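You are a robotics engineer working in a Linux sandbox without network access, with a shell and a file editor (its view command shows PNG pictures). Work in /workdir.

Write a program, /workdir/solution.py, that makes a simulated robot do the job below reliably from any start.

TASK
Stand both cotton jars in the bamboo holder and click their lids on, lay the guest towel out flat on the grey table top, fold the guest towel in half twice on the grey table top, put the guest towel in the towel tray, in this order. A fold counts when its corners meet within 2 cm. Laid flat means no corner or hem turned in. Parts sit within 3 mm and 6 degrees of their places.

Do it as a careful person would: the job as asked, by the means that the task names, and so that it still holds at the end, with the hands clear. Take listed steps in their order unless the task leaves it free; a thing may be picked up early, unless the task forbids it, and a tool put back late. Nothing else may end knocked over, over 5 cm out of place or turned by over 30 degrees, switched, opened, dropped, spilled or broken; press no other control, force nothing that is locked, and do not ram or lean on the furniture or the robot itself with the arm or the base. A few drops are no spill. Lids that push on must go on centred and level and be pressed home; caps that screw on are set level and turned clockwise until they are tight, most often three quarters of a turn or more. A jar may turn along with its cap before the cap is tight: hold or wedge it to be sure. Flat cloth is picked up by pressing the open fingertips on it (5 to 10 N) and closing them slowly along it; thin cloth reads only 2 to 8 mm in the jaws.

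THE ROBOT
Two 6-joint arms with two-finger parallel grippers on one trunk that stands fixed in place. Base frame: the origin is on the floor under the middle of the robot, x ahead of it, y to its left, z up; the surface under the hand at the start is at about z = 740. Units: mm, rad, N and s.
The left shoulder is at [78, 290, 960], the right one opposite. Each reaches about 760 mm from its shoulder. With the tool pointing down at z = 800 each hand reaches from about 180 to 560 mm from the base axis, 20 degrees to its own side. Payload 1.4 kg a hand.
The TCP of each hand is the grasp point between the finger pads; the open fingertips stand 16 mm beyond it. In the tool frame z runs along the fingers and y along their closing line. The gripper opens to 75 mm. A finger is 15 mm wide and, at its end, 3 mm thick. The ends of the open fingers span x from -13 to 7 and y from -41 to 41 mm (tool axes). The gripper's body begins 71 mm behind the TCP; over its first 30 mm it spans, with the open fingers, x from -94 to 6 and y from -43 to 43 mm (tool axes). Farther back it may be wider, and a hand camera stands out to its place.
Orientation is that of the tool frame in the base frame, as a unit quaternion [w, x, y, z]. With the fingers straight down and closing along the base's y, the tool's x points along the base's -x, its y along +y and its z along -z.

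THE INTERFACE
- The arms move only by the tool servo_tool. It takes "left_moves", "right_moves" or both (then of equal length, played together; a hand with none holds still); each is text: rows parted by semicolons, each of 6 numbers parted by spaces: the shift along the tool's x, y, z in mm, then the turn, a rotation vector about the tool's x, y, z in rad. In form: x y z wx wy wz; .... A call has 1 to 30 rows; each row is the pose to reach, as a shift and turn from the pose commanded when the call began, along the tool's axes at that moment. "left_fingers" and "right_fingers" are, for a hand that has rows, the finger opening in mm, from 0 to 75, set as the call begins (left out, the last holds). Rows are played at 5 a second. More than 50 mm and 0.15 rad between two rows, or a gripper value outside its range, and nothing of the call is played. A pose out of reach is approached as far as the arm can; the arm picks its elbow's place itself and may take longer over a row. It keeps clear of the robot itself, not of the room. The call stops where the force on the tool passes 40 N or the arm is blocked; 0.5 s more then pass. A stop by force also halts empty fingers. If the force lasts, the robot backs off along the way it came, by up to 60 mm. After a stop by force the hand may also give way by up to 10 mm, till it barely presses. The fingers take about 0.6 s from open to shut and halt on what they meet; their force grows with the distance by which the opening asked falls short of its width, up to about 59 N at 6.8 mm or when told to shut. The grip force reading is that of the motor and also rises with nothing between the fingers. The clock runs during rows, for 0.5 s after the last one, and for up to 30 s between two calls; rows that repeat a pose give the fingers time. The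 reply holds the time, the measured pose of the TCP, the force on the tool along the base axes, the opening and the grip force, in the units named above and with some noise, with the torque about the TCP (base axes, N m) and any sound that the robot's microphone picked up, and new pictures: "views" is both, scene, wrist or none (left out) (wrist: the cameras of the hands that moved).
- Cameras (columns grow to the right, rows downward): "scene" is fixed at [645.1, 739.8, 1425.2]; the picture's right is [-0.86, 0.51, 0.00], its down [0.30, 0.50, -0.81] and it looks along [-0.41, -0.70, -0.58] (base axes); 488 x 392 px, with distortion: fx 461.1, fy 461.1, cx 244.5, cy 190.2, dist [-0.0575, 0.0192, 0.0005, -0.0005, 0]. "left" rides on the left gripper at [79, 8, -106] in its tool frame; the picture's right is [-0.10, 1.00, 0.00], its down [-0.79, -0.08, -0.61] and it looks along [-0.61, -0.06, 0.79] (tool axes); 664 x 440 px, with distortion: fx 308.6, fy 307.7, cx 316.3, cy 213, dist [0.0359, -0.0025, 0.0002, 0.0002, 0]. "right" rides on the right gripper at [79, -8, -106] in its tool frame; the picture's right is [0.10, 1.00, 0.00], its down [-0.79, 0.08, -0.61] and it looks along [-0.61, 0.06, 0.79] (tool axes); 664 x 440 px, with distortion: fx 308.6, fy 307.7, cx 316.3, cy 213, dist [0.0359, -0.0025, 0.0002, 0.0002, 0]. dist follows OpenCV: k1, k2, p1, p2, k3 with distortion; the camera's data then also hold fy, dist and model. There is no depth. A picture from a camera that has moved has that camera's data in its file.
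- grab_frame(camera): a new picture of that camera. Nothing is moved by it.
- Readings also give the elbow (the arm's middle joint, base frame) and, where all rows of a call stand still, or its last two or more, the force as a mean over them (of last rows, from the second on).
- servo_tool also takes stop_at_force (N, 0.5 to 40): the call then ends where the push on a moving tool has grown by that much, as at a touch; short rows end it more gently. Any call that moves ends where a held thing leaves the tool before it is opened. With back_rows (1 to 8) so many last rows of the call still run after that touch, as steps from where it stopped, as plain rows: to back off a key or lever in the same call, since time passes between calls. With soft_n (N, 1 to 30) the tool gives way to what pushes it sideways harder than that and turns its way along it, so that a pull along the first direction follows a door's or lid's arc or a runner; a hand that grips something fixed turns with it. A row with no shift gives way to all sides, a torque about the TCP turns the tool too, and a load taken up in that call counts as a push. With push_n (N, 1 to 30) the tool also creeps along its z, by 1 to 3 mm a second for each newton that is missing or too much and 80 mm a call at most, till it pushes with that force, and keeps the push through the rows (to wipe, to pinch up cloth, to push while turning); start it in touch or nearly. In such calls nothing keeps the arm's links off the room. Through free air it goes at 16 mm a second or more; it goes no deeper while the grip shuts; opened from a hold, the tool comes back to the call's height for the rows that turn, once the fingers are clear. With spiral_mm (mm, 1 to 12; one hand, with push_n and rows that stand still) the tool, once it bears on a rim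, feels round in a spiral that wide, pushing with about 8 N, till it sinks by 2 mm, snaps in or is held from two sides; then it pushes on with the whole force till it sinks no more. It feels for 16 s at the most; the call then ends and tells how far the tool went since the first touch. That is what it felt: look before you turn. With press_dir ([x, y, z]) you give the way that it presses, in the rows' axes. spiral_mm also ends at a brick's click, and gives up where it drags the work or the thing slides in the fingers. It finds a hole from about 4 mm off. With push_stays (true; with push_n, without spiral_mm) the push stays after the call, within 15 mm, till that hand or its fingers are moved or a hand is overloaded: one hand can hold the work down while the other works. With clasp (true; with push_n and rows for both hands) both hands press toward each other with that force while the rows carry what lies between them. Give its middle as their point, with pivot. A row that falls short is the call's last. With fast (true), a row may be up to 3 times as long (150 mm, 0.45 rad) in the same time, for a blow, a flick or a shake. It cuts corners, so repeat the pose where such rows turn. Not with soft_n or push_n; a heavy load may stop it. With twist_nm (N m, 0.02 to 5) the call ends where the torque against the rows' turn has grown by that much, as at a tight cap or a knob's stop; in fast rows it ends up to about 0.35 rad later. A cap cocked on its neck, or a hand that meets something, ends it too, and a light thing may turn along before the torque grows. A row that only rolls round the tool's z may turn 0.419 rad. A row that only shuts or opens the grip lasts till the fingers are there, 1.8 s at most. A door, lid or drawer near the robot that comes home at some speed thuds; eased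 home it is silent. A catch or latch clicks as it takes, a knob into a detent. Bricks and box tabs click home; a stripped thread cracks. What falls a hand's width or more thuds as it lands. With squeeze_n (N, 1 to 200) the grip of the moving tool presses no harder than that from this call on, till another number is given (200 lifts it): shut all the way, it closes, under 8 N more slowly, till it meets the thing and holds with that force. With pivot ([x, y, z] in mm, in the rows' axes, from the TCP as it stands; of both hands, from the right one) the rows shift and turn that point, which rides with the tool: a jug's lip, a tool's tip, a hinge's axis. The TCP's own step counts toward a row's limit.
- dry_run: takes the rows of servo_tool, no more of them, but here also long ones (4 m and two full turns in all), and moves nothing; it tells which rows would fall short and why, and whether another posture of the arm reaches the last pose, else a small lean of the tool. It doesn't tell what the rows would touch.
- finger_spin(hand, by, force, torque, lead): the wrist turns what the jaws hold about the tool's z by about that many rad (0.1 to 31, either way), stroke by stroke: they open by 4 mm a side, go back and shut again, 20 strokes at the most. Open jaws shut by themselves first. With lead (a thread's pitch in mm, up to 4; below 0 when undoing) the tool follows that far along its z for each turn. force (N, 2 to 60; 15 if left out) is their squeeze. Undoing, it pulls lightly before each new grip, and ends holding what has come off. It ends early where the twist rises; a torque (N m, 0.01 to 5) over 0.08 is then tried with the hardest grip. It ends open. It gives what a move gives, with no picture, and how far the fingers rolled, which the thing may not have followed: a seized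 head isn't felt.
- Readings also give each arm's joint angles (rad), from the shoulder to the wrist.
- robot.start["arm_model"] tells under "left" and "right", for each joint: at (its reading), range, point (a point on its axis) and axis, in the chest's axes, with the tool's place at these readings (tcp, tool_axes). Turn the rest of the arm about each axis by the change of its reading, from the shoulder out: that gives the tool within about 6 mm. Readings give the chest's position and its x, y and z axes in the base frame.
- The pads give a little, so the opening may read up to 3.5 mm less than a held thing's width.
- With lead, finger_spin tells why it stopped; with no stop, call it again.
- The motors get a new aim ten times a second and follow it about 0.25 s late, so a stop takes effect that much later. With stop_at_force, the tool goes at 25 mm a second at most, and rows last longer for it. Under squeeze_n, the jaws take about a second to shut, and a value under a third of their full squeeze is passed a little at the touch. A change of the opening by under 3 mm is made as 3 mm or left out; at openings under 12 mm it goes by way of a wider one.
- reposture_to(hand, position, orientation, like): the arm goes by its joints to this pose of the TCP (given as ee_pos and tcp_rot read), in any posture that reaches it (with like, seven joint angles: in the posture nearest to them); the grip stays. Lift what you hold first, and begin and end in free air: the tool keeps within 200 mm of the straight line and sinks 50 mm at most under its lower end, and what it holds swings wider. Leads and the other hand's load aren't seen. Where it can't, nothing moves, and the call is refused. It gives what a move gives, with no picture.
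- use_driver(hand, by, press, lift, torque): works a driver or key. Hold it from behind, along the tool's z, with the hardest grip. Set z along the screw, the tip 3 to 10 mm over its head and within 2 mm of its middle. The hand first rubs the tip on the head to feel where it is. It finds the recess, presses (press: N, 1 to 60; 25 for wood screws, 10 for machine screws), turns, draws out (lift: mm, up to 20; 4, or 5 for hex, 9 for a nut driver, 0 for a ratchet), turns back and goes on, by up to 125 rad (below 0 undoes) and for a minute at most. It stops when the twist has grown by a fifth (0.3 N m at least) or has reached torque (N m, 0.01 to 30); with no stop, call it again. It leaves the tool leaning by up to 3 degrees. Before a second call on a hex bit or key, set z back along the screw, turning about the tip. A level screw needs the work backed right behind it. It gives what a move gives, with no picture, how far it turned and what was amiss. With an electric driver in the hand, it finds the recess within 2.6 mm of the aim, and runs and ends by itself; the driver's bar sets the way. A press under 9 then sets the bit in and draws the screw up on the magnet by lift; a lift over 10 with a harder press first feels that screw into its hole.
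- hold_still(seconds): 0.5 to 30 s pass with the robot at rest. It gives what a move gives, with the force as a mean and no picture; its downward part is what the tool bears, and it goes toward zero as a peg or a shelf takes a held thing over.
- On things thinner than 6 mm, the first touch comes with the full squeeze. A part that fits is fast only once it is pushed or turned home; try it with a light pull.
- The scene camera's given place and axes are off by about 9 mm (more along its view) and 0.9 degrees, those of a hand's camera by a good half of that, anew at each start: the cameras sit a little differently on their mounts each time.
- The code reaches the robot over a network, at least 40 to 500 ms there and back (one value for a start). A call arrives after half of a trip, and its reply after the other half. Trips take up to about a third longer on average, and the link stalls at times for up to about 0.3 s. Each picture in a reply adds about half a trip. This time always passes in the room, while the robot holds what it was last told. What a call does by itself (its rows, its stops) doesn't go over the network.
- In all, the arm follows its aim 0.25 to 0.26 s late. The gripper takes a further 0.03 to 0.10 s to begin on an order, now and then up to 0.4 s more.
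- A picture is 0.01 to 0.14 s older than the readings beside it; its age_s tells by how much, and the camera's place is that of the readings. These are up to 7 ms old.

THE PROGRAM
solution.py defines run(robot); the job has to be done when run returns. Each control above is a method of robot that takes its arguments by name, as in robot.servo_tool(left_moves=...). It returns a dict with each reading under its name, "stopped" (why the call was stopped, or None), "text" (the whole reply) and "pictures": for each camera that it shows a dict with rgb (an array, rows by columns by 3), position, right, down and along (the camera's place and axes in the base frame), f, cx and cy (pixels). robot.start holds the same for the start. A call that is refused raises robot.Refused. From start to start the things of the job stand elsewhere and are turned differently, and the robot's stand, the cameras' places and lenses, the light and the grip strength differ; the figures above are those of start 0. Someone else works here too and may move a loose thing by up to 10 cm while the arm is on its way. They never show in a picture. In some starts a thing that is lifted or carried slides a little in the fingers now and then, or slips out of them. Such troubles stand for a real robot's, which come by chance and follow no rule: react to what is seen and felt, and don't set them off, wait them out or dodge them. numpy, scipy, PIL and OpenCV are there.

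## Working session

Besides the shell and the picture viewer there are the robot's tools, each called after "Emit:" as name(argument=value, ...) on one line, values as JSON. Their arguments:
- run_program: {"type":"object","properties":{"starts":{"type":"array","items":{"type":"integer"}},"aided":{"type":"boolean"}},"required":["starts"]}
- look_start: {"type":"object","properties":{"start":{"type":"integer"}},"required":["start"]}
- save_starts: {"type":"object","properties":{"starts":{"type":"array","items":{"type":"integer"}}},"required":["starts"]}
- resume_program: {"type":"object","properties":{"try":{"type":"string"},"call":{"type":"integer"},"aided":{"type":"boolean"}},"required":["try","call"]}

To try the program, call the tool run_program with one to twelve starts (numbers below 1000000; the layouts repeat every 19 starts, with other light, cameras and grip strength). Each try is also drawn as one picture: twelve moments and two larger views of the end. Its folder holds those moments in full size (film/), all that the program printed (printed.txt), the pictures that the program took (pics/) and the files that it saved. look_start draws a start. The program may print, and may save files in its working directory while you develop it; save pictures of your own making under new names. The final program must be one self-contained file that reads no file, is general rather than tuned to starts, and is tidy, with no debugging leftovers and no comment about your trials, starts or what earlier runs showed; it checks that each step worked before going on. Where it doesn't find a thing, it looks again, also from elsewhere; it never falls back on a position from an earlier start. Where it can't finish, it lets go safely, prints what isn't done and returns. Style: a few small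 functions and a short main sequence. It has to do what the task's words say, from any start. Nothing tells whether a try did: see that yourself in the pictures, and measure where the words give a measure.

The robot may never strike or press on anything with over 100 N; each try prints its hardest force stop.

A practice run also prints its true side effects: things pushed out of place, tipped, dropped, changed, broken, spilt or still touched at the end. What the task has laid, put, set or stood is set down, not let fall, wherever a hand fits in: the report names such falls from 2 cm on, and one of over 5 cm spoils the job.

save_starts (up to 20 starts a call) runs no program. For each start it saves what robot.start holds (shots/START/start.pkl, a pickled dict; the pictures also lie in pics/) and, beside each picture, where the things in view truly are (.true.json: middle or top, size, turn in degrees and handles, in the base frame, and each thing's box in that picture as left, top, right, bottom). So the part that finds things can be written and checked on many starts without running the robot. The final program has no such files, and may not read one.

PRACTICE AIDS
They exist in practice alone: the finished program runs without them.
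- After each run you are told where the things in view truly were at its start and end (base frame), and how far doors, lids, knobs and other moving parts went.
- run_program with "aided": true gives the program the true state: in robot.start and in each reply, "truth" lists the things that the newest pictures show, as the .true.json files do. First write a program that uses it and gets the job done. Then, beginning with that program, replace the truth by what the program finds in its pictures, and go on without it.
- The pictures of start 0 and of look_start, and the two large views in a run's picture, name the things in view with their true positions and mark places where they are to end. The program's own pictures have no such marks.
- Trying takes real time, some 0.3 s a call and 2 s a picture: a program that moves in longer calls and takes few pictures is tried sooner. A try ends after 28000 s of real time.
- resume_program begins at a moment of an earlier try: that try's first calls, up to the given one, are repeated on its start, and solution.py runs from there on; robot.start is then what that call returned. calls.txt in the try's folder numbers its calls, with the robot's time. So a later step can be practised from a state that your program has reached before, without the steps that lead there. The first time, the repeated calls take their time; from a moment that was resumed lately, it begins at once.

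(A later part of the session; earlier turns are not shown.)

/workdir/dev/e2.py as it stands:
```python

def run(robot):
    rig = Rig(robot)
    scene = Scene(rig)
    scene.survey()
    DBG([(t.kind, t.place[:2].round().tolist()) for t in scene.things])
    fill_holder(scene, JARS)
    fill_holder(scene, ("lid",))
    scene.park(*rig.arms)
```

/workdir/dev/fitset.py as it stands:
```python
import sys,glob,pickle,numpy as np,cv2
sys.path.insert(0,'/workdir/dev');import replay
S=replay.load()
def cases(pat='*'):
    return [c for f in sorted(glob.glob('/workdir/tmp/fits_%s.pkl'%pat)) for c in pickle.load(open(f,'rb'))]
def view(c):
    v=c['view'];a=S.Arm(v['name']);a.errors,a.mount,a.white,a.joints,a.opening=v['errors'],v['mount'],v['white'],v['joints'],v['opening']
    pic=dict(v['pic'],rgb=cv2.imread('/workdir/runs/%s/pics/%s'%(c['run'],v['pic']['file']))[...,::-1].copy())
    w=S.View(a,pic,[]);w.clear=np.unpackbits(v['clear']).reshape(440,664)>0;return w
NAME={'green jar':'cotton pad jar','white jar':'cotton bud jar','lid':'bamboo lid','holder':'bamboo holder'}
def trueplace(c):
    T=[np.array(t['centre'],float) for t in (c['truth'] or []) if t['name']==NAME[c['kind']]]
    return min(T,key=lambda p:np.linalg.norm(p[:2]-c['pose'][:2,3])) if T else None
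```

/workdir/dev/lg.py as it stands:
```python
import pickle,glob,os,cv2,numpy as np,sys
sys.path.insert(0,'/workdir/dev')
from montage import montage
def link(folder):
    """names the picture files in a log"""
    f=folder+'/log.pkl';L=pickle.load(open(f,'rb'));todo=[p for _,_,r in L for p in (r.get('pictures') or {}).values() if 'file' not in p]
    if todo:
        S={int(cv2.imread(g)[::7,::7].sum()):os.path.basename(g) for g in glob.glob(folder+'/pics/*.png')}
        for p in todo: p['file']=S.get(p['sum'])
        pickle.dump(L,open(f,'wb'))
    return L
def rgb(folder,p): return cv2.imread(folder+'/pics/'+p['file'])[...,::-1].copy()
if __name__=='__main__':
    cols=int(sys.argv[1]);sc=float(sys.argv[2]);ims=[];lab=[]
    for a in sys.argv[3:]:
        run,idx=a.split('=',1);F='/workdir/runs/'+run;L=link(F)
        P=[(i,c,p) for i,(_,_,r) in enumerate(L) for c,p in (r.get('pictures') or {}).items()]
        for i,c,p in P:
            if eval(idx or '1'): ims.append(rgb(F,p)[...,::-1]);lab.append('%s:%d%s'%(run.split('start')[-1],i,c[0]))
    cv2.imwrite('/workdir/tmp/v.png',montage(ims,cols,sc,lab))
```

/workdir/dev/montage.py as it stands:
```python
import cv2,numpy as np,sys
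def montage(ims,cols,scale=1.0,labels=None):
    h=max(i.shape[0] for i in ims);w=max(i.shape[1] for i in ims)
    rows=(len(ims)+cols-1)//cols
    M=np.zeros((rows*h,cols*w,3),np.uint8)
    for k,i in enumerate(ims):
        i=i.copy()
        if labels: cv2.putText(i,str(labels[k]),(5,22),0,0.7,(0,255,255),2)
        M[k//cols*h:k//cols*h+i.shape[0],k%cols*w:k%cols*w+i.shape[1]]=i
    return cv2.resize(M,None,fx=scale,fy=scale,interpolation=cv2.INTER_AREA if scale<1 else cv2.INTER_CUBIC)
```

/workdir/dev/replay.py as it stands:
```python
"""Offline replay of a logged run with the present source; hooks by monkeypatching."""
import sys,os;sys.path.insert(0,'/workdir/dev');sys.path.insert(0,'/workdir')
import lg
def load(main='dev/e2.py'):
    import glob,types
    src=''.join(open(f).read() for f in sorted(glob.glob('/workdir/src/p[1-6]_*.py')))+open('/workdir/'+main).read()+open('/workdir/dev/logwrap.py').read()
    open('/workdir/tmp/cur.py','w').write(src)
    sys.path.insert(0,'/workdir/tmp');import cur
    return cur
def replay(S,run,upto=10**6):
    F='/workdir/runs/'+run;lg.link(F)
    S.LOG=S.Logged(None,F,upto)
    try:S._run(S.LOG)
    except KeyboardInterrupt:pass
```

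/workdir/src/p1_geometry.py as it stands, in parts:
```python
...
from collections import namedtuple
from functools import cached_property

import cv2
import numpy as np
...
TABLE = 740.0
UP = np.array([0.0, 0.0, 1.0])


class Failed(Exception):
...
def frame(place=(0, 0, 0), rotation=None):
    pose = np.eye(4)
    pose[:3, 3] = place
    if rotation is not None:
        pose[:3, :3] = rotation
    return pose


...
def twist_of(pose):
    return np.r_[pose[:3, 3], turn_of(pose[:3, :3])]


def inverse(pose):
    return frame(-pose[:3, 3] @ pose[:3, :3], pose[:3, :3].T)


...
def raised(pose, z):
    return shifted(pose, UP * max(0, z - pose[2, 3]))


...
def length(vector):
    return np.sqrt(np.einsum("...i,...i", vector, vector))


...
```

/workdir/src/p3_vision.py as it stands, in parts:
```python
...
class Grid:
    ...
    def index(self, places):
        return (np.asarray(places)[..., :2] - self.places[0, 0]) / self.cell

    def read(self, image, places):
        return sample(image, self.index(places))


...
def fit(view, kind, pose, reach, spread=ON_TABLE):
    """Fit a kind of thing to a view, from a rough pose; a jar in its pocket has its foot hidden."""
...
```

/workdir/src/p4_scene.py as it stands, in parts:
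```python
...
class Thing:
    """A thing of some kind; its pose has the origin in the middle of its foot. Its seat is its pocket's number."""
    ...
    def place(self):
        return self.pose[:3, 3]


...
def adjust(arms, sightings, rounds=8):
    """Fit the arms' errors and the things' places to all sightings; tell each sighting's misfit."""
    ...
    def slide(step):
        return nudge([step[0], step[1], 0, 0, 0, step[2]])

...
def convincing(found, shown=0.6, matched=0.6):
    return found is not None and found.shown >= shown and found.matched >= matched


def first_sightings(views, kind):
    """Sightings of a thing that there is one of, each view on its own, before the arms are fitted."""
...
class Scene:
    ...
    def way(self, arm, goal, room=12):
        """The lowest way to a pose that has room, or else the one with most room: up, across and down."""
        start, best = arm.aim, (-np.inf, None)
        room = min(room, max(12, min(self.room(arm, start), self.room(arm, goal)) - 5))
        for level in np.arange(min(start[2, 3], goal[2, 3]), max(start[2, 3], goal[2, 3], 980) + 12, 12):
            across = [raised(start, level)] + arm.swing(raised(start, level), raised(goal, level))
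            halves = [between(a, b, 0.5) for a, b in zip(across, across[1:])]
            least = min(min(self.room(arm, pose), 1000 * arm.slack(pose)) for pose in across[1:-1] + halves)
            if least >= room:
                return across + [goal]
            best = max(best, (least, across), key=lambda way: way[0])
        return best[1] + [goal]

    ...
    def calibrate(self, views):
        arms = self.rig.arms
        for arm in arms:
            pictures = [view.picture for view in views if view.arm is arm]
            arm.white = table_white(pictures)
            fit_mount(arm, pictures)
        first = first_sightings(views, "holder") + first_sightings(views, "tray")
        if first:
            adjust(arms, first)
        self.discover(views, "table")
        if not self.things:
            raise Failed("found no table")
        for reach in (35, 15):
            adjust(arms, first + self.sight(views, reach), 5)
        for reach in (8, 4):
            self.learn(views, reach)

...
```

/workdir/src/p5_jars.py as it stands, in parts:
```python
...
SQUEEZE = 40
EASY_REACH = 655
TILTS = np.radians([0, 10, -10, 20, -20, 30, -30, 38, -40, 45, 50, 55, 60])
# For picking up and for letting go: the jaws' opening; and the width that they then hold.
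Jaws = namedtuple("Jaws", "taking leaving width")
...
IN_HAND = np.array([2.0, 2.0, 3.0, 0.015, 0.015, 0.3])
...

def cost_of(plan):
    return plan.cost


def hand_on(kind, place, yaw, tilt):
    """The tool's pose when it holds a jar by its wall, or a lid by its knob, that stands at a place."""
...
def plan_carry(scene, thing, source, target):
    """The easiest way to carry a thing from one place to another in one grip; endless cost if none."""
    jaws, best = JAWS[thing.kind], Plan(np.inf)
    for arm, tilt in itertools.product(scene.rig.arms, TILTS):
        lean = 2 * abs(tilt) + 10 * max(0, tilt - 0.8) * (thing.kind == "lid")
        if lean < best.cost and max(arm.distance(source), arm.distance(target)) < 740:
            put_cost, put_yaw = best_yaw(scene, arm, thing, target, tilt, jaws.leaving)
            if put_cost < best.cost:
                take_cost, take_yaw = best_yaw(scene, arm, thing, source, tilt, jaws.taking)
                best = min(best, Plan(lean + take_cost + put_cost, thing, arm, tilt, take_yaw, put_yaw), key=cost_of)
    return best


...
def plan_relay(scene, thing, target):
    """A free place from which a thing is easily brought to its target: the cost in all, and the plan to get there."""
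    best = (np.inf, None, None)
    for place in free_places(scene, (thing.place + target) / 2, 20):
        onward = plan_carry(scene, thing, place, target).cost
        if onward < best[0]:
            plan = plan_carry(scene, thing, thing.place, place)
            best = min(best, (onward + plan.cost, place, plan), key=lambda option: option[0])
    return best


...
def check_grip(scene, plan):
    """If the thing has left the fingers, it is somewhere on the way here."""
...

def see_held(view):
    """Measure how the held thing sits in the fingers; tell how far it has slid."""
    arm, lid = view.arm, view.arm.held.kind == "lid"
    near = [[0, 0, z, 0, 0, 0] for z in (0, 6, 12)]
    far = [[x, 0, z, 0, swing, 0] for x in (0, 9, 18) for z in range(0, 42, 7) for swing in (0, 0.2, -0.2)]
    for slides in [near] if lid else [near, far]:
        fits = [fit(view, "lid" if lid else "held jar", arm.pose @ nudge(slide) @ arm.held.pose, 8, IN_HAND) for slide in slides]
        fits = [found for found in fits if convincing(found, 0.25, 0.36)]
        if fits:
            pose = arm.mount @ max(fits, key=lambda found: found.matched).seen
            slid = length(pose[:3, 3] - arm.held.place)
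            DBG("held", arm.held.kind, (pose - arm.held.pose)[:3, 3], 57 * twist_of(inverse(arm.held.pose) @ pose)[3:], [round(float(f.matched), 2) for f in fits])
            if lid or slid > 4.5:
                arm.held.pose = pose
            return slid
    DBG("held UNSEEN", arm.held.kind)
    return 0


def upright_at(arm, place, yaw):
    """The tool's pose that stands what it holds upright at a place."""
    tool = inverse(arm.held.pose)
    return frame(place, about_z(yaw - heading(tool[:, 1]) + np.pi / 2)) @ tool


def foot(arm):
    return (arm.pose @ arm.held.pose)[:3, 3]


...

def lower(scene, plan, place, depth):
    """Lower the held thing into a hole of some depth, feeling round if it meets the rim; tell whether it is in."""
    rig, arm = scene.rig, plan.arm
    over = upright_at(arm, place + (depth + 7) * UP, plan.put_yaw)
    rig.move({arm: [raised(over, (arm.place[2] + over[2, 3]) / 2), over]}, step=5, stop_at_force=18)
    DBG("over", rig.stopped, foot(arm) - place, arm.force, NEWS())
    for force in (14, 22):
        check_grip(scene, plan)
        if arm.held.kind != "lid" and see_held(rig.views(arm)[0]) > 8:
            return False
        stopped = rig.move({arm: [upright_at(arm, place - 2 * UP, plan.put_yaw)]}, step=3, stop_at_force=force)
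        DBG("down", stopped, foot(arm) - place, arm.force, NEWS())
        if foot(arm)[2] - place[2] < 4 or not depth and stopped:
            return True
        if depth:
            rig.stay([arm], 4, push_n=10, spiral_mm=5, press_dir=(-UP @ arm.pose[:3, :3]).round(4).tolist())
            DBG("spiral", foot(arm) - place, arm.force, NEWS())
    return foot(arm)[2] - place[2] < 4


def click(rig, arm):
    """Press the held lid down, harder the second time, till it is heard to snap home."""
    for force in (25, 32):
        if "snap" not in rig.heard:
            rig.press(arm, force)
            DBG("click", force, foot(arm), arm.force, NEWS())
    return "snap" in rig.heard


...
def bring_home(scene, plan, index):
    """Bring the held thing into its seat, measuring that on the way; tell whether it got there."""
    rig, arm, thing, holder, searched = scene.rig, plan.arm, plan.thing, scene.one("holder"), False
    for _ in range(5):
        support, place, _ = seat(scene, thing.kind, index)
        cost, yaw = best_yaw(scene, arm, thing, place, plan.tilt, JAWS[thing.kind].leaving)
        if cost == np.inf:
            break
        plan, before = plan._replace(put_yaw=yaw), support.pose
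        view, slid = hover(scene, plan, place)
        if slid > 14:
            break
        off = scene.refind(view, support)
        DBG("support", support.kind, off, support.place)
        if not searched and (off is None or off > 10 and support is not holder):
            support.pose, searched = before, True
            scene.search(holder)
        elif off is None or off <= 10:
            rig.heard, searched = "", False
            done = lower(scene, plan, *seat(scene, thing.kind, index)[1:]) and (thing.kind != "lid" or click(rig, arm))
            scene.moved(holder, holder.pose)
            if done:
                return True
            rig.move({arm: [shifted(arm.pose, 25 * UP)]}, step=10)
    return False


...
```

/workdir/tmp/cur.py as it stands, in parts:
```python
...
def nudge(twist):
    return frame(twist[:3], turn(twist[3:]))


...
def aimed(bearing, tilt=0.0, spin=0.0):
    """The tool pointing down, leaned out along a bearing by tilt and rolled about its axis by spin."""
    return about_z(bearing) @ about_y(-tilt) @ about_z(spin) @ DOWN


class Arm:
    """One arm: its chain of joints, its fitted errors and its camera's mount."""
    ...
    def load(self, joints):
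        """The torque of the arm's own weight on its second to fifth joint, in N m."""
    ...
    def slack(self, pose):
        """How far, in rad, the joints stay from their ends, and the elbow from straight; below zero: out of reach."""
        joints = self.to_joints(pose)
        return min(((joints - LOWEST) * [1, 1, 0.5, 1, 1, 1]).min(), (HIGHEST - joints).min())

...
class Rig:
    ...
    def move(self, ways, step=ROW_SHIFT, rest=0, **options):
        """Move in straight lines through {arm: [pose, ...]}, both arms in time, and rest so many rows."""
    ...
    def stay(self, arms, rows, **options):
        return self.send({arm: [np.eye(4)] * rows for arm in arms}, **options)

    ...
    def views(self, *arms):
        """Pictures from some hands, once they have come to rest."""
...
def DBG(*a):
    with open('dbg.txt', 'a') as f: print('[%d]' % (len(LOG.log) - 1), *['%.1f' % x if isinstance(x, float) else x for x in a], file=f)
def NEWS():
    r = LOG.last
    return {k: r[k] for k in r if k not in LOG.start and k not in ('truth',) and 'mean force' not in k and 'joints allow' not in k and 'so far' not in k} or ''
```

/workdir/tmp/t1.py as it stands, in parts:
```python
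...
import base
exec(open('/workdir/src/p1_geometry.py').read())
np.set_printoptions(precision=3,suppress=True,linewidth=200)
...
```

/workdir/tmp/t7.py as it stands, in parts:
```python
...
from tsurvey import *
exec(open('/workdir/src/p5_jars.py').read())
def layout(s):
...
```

View /workdir/tmp/v.png

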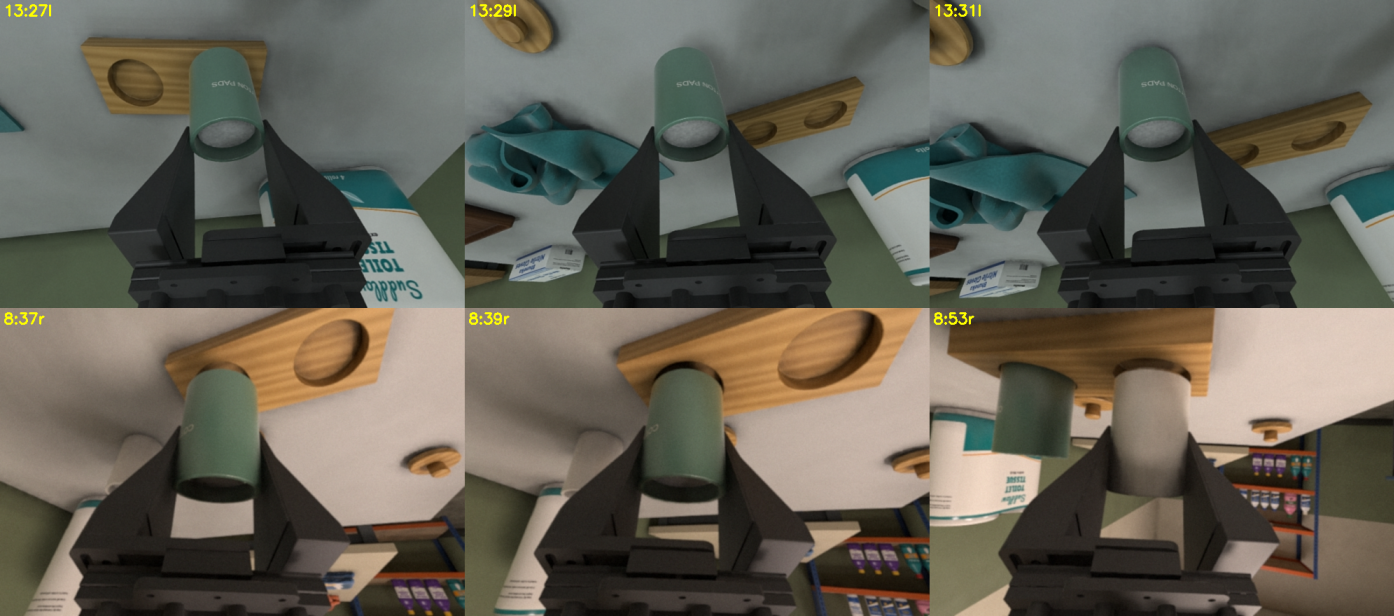

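```bash
cd /workdir; python3 - <<'E'
def sub(f,a,b,n=1):
    s=open(f).read(); assert s.count(a)>=1,(f,a); open(f,'w').write(s.replace(a,b)) 
p5='src/p5_jars.py'
a=open(p5).read()
i=a.index('def see_held');j=a.index('def upright_at')
a=a[:i]+'''def see_held(view):
    """Measure how far the held thing has slid in the fingers; a jar's outline tells only of a long slide."""
    arm, held = view.arm, view.arm.held
    slides = [(0, 0), (0, 5), (0, 10)] if held.kind == "lid" else itertools.product((0, 12), range(0, 45, 7))
    best = (0.4, held.pose)
    for x, z in slides:
        found = fit(view, held.kind, arm.pose @ frame([x, 0, 0]) @ held.pose @ frame(-z * UP), 8, IN_HAND)
        if convincing(found, 0.25, 0):
            pose = arm.mount @ found.seen
            best = max(best, (found.matched + 0.1 * (length(pose[:3, 3] - held.place) < 10), pose), key=first)
    slid = length(best[1][:3, 3] - held.place)
    DBG("held", held.kind, (best[1] - held.pose)[:3, 3], 57 * twist_of(inverse(held.pose) @ best[1])[3:], "%.2f" % best[0])
    if held.kind == "lid" or slid > LONG_SLIDE:
        held.pose = best[1]
    return slid


'''+a[j:]
i=a.index('def lower');j=a.index('def click')
a=a[:i]+'''def lower(scene, plan, place, depth):
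    """Lower the held thing into a hole of some depth, feeling round if it meets the rim; tell whether it is in."""
    rig, arm = scene.rig, plan.arm
    over = upright_at(arm, place + (depth + 7) * UP, plan.put_yaw)
    rig.move({arm: [raised(over, (arm.place[2] + over[2, 3]) / 2), over]}, step=5, stop_at_force=18)
    for force in (14, 22):
        check_grip(scene, plan)
        rig.move({arm: [upright_at(arm, place - (2 if depth else 12) * UP, plan.put_yaw)]}, step=3, stop_at_force=force)
        DBG("down", rig.stopped, foot(arm) - place, arm.force)
        if foot(arm)[2] - place[2] < (4 if depth else 8):
            return True
        if see_held(rig.views(arm)[0]) > LONG_SLIDE:
            return False
        if depth:
            rig.stay([arm], 4, push_n=10, spiral_mm=5, press_dir=(-UP @ arm.pose[:3, :3]).round(4).tolist())
            DBG("spiral", foot(arm) - place, arm.force, NEWS())
    return foot(arm)[2] - place[2] < 4


'''+a[j:]
open(p5,'w').write(a)
sub(p5,'if slid > 14:','if slid > LONG_SLIDE:')
sub(p5,'''EASY_REACH = 655
''','''EASY_REACH = 655
LONG_SLIDE = 12
''')
sub(p5,'''def cost_of(plan):
    return plan.cost


''','')
sub(p5,'key=cost_of','key=first')
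sub(p5,'key=lambda option: option[0]','key=first')
sub('src/p4_scene.py','key=lambda way: way[0]','key=first')
sub('src/p4_scene.py','''        first = first_sightings(views, "holder") + first_sightings(views, "tray")
        if first:
            adjust(arms, first)''','''        rough = first_sightings(views, "holder") + first_sightings(views, "tray")
        if rough:
            adjust(arms, rough)''')
sub('src/p4_scene.py','adjust(arms, first + self','adjust(arms, rough + self')
sub('src/p1_geometry.py','''from functools import cached_property
''','''from functools import cached_property
from operator import itemgetter
''')
sub('src/p1_geometry.py','''UP = np.array([0.0, 0.0, 1.0])
''','''UP = np.array([0.0, 0.0, 1.0])
first = itemgetter(0)
''')
E
sed -i 's/\bfirst\b = itemgetter/by_first = itemgetter/' src/p1_geometry.py; sed -i 's/key=first\b/key=by_first/g' src/p*.py
cat > tmp/t12.py <<'E'
import sys;sys.path.insert(0,'/workdir/dev')
from fitset import *
np.set_printoptions(precision=1,suppress=True,linewidth=200)
D=[c for c in cases() if c['what']=='held']
for c in D:
    v=view(c);v.arm.held=S.Thing(c['kind'],c['pose'].copy());o=[];S.DBG=lambda *a:o.extend(a)
    s=S.see_held(v)
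    if s>(3 if c['kind']=='lid' else 8) or s==0:print(c['run'],c['call'],*o[1:])
print(len(D))
E
time python3 tmp/t12.py | cut -c1-200
```

```text
017_start11 72 lid [ 2.8 -0.1 -1.9] [ 5.8  9.7 -9.2] 0.82
017_start15 69 lid [ 2.3  0.  -1.9] [ 0.4 -0.1 11.1] 0.98
017_start18 27 white jar [11.7  2.4 23.9] [0.6 2.8 5.9] 0.71
017_start3 72 lid [ 2.3 -1.3 -4.1] [-1.9 -0.9 -2.7] 0.79
018_start10 27 white jar [19.6 -4.1 31.7] [ -6.1  11.9 -25.2] 0.45
018_start10 29 white jar [0. 0. 0.] [0. 0. 0.] 0.40
018_start10 31 white jar [0. 0. 0.] [0. 0. 0.] 0.40
018_start13 27 green jar [16.1 -2.9 22.9] [ -1.5   4.6 -13.9] 0.76
018_start13 29 green jar [15.8 -2.9 23.6] [ 1.1  4.6 36.1] 0.76
018_start13 31 green jar [13.  -3.2 25.8] [-1.1  4.3 15.2] 0.72
018_start2 71 green jar [ 1.8  0.3 -9. ] [-0.1  0.  -7. ] 1.05
018_start2 73 green jar [ 2.3 -0.1 -9.3] [-0.1  0.5 13.1] 0.96
018_start7 49 white jar [ 7.1  0.1 -4.3] [ 0.3  6.1 21.2] 0.63
018_start8 51 white jar [0. 0. 0.] [0. 0. 0.] 0.40
018_start8 53 white jar [0. 0. 0.] [0. 0. 0.] 0.40
127
real	0m22.348s
user	0m22.059s
sys	0m0.476s
```

```bash
cd /workdir; python3 - <<'E'
p5='src/p5_jars.py'
a=open(p5).read()
i=a.index('    slides = [(0, 0), (0, 5)');j=a.index('        if convincing(found, 0.25, 0):')
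a=a[:i]+'''    slides = [(0, 0, 0), (5, 0, 0), (10, 0, 0)]
    if held.kind != "lid":
        slides = itertools.product(range(0, 45, 7), (0, 10), (0, 0.2, -0.2))
    best = (0.4, held.pose)
    for down, aside, swing in slides:
        guess = nudge([aside, 0, 0, 0, swing, 0]) @ held.pose @ frame(-down * UP)
        found = fit(view, held.kind, arm.pose @ guess, 8, IN_HAND)
'''+a[j:]
open(p5,'w').write(a)
E
time python3 tmp/t12.py | cut -c1-200; cat dev/e4.py | head -50
```

```text
017_start11 72 lid [ 2.8 -0.1 -1.9] [ 5.8  9.7 -9.2] 0.82
017_start15 69 lid [ 2.3  0.  -1.9] [ 0.4 -0.1 11.1] 0.98
017_start18 27 white jar [11.7  2.4 23.9] [0.6 2.8 5.9] 0.71
017_start3 72 lid [ 2.3 -1.3 -4.1] [-1.9 -0.9 -2.7] 0.79
018_start10 27 white jar [19.5 -4.4 36.7] [-2.3 15.   9.8] 0.70
018_start10 29 white jar [19.4 -4.3 36.4] [-2.4 14.9  9.3] 0.66
018_start10 31 white jar [18.9 -0.7 38.1] [-1.3 14.8 -5.8] 0.71
018_start13 27 green jar [17.5 -3.  24.6] [ 4.9 10.2 31.7] 0.90
018_start13 29 green jar [17.  -3.3 25. ] [ 0.8 10.7 -4.7] 0.95
018_start13 31 green jar [17.2 -2.9 25.1] [ 2.5 10.6  4.7] 0.81
018_start2 71 green jar [ 1.8  0.3 -9. ] [-0.1  0.  -7. ] 1.05
018_start2 73 green jar [ 2.3 -0.1 -9.3] [-0.1  0.5 13.1] 0.96
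018_start7 49 white jar [ 7.1  0.1 -4.3] [ 0.3  6.1 21.2] 0.63
018_start8 32 green jar [10.6  0.4 -6.2] [ -6.4   6.  -20.7] 0.63
018_start8 37 green jar [ 7.8  0.  -4.1] [-6.5  6.8 -1.7] 0.90
018_start8 51 white jar [0. 0. 0.] [0. 0. 0.] 0.40
018_start8 53 white jar [0. 0. 0.] [0. 0. 0.] 0.40
127

def run(robot):
    rig = Rig(robot)
    arm = rig.arms[0]
    out = []
    state = {"order": arm.reading.copy()}
    def to(pose, step, tag=None, **k):
        n = rows_between(state["order"], pose, step)
        rows = [inverse(state["order"]) @ between(state["order"], pose, (i + 1) / n) for i in range(n)]
        r = robot.servo_tool(left_moves="; ".join(" ".join("%.4f" % v for v in twist_of(p)) for p in rows), **k)
        rig.note(r)
        state["order"] = pose
        out.append((tag, pose, arm.reading, arm.force, np.array(r["left_moment"]), r["clock"], r["stopped"]))
        if r["stopped"]: state["order"] = arm.reading
    def jac(j):
        T=arm.chain(j)[0];J=[]
        for k in range(6):
            U=arm.chain(j+np.eye(6)[k]*1e-5)[0];J.append((U-T)[:3,3]/1000/1e-5)
        return np.array(J).T
    for tilt, dist, K4, spin in ((45, 630, 60, 0), (45, 630, 30, 0), (45, 630, 18, 0), (30, 560, 30, 0), (30, 560, 30, 0.5)):
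        P = arm.polar(-0.55, dist, 800, np.radians(tilt))
        P[:3, :3] = about_z(spin) @ P[:3, :3]
        to(P, 40, left_fingers=0, squeeze_n=20)
        to(P, 40)
        z = 0
        while (arm.reading[2, 3] - state["order"][2, 3] < 4 or z < 25) and z < 130 and not out[-1][-1]:
            z += 3 if z > 20 else 12
            to(shifted(P, -z * UP), 20)
        Q = shifted(P, -(z - 3) * UP)
        j = arm.solve(Q)
        for f in (0, 6, 12, 18, 24, 24):
            dq = jac(j).T @ (-f * UP) / [420, 420, 280, K4, K4, K4]
            to(arm.chain(j + dq)[0], 6, (tilt, K4, f))
            if out[-1][-1]: break
        to(Q, 6)
        to(P, 30)
    pickle.dump(out, open("k.pkl", "wb"))
real	0m44.245s
user	0m44.051s
sys	0m0.384s
```

```bash
cd /workdir; for r in 002_start0 003_start0 004_start0 006_start0 006_start19 007_start0 008_start0; do echo $r $(ls runs/$r/pics | wc -l) $(head -c 200 runs/$r/printed.txt | tr '\n' ' '); done; python3 - <<'E'
import pickle
L=pickle.load(open('/workdir/runs/018_start4/log.pkl','rb'))
print([t for t in L[0][2]['truth'] if 'towel' in t['name']])
E
python3 dev/lg.py 3 0.7 "018_start4=i in (4,10,12,14)"
```

```text
002_start0 10 ['Refused', '__class__', '__delattr__', '__dict__', '__dir__', '__doc__', '__eq__', '__firstlineno__', '__format__', '__ge__', '__getattr__', '__getattribute__', '__getstate__', '__gt__', '__hash__',
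003_start0 38 [527. 192. 750.] 330 0 [499.8 198.3 956.2] -1 [527. 192. 750.] 330 20 [433.6 197.4 935.9] 0.7151508311517629 err [0.2 0.8 2.1] [-0.3 0.1 0.1] [2.9, 0.3, 1.5] 6.235085487365723 4.7 [527. 192. 750.
004_start0 20 above t 4.5 real 4 [486.6, 46.0, 787.7] [-5.3, 4.7, 1.4] 36.0 0.0 [[349, -105, 743], [450, -182, 743], [497, 75, 743], [314, -78, 775]] stopped 7.1 stopped in row 8 (left hand): the force on the too
006_start0 102
006_start19 102
007_start0 16 stopped 7.6 stopped in row 5 (left hand): the force on the tool changed by as much as was asked; the commanded pose now lies on the row's line, as far along as the tool got press t9/0 [474.8 34.6 7
008_start0 10 import cv2,numpy as 760 0 0 155 w 1 (row 1: the arm would meet the robot's body; short by 20.0 mm and 0.0 rad; no clear posture reaches the last pose fr 800 0 0 155 w 1 (row 1: the arm would meet the
[{'name': 'guest towel', 'centre': [448.0, -186.0, 758.0], 'corners': [[535.0, -243.0, 746.0], [579.0, -62.0, 743.0], [345.0, -116.0, 757.0], [436.0, -305.0, 756.0]], 'top_z': 810.0, 'own_corners': [[393.0, -193.0, 743.0], [462.0, -296.0, 743.0], [579.0, -62.0, 743.0], [335.0, -179.0, 771.0]], 'lies_open': 0.32}]
```

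View /workdir/tmp/v.png

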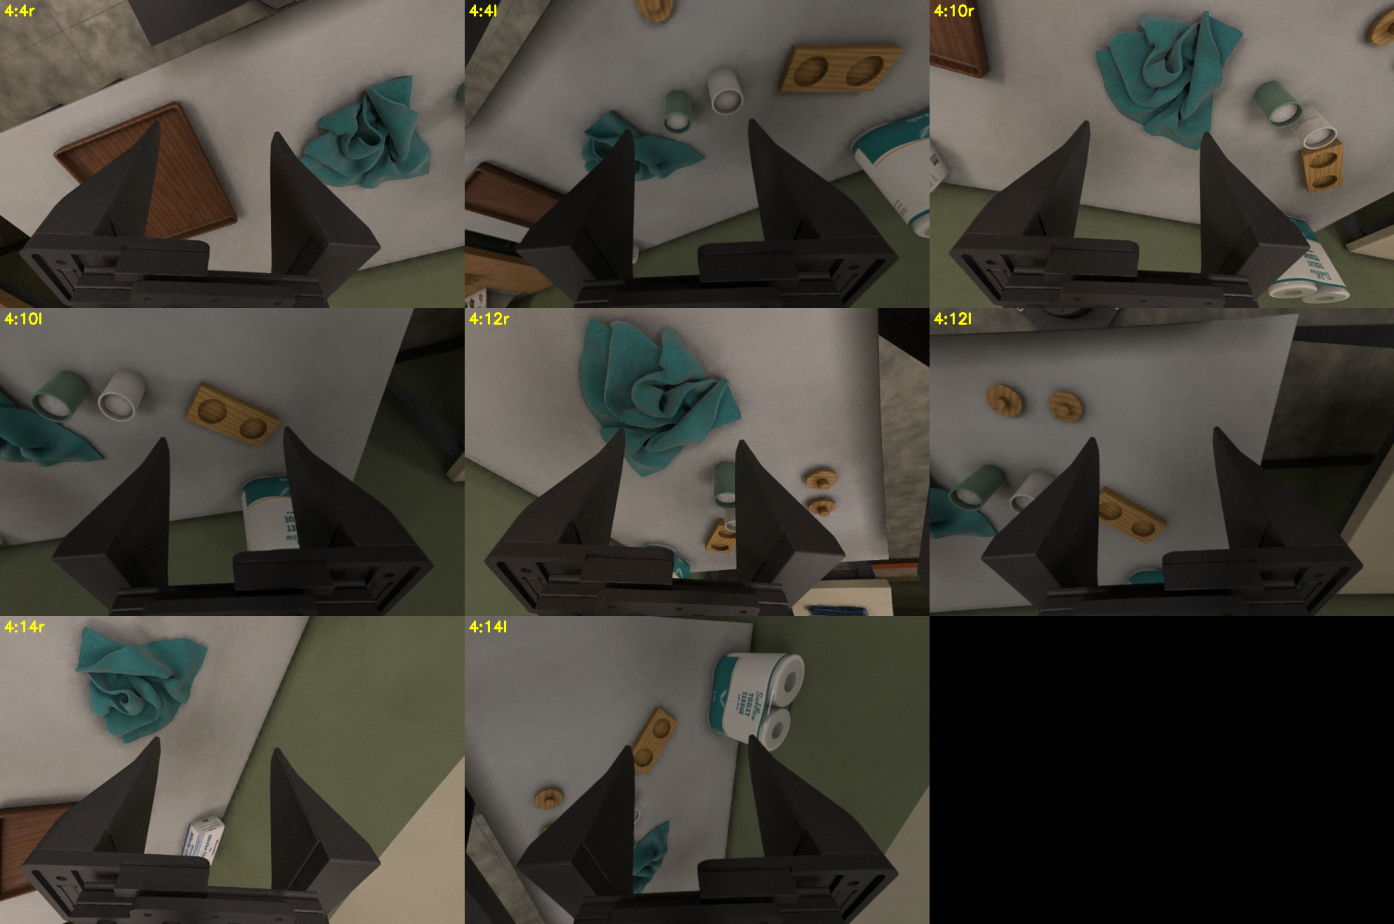

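```bash
cd /workdir; cat tmp/t7.py | head -40; python3 - <<'E'
import sys;sys.path.insert(0,'/workdir/dev')
import replay,numpy as np
S=replay.load();a=S.Arm('left')
for z in (742,850,950,1020,1100,1200,1250,1300):
    print(z,[(t,(lambda r:(min(r),max(r)) if r else None)([d for d in range(100,800,10) if a.slack(S.frame(np.array([60+d,300,z])-S.aimed(0,np.radians(t))@[0,0,16],S.aimed(0,np.radians(t))))>0.06])) for t in (-20,0,15,30,45,60,75,90)])
E
```

```text
import sys,json;sys.path.insert(0,'/workdir/dev')
from tsurvey import *
exec(open('/workdir/src/p5_jars.py').read())
def layout(s):
    T={}
    for f in glob.glob(f'/workdir/shots/{s}/pics/*.true.json')+glob.glob(f'/workdir/shots/{s+19}/pics/*.true.json'):
        for t in json.load(open(f))['things']:
            c=t.get('centre',t.get('top'))
            if t['name'] in NAME: T[NAME[t['name']],round(c[0]/30),round(c[1]/30)]=Thing(NAME[t['name']],frame([c[0],c[1],740],about_z(np.radians(t['yaw'])*(len(KINDS[NAME[t['name']]].size)-1))))
    class R: start=pickle.load(open(f'/workdir/shots/{s}/start.pkl','rb'))
    sc=Scene(Rig(R));sc.things=list(T.values())
    if not sc.all('tray'): sc.things.append(Thing('tray',sc.one('table').pose@frame([375,-150,0])))
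    return sc
if __name__=='__main__':
  for s in range(19):
    sc=layout(s);out=[];t0=time.time()
    for kinds,dz in ((JARS,0),(('lid',),64)):
        loose=sc.all(*kinds)
        for p in far_first(sc,pockets(sc)):
            plan,j=min(((plan_carry(sc,j,j.place,p+dz*UP),j) for j in loose),key=lambda x:x[0].cost if x[0] else 99)
            out.append('%s%3.0f c%.1f'%(plan.arm.name[0],np.degrees(plan.tilt),plan.cost) if plan else 'NONE     ');loose.remove(j);j.pose=frame(p+dz*UP)
    print(s,' | '.join(out),'%.1fs'%(time.time()-t0))
742 [(-20, (100, 390)), (0, (100, 480)), (15, (140, 540)), (30, (210, 610)), (45, (270, 670)), (60, (360, 720)), (75, (500, 750)), (90, (620, 750))]
850 [(-20, (100, 340)), (0, (100, 460)), (15, (100, 520)), (30, (100, 590)), (45, (150, 660)), (60, (310, 720)), (75, (370, 760)), (90, (570, 770))]
950 [(-20, None), (0, (100, 380)), (15, (100, 480)), (30, (100, 550)), (45, (100, 630)), (60, (170, 700)), (75, (240, 750)), (90, (370, 780))]
1020 [(-20, None), (0, None), (15, (130, 420)), (30, (100, 510)), (45, (100, 590)), (60, (140, 670)), (75, (200, 730)), (90, (260, 770))]
1100 [(-20, None), (0, None), (15, None), (30, (180, 440)), (45, (110, 530)), (60, (140, 620)), (75, (170, 690)), (90, (210, 740))]
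1200 [(-20, None), (0, None), (15, None), (30, None), (45, (240, 390)), (60, (140, 520)), (75, (170, 620)), (90, (180, 690))]
1250 [(-20, None), (0, None), (15, None), (30, None), (45, None), (60, (170, 440)), (75, (170, 560)), (90, (180, 650))]
1300 [(-20, None), (0, None), (15, None), (30, None), (45, None), (60, None), (75, (160, 490)), (90, (180, 600))]
```

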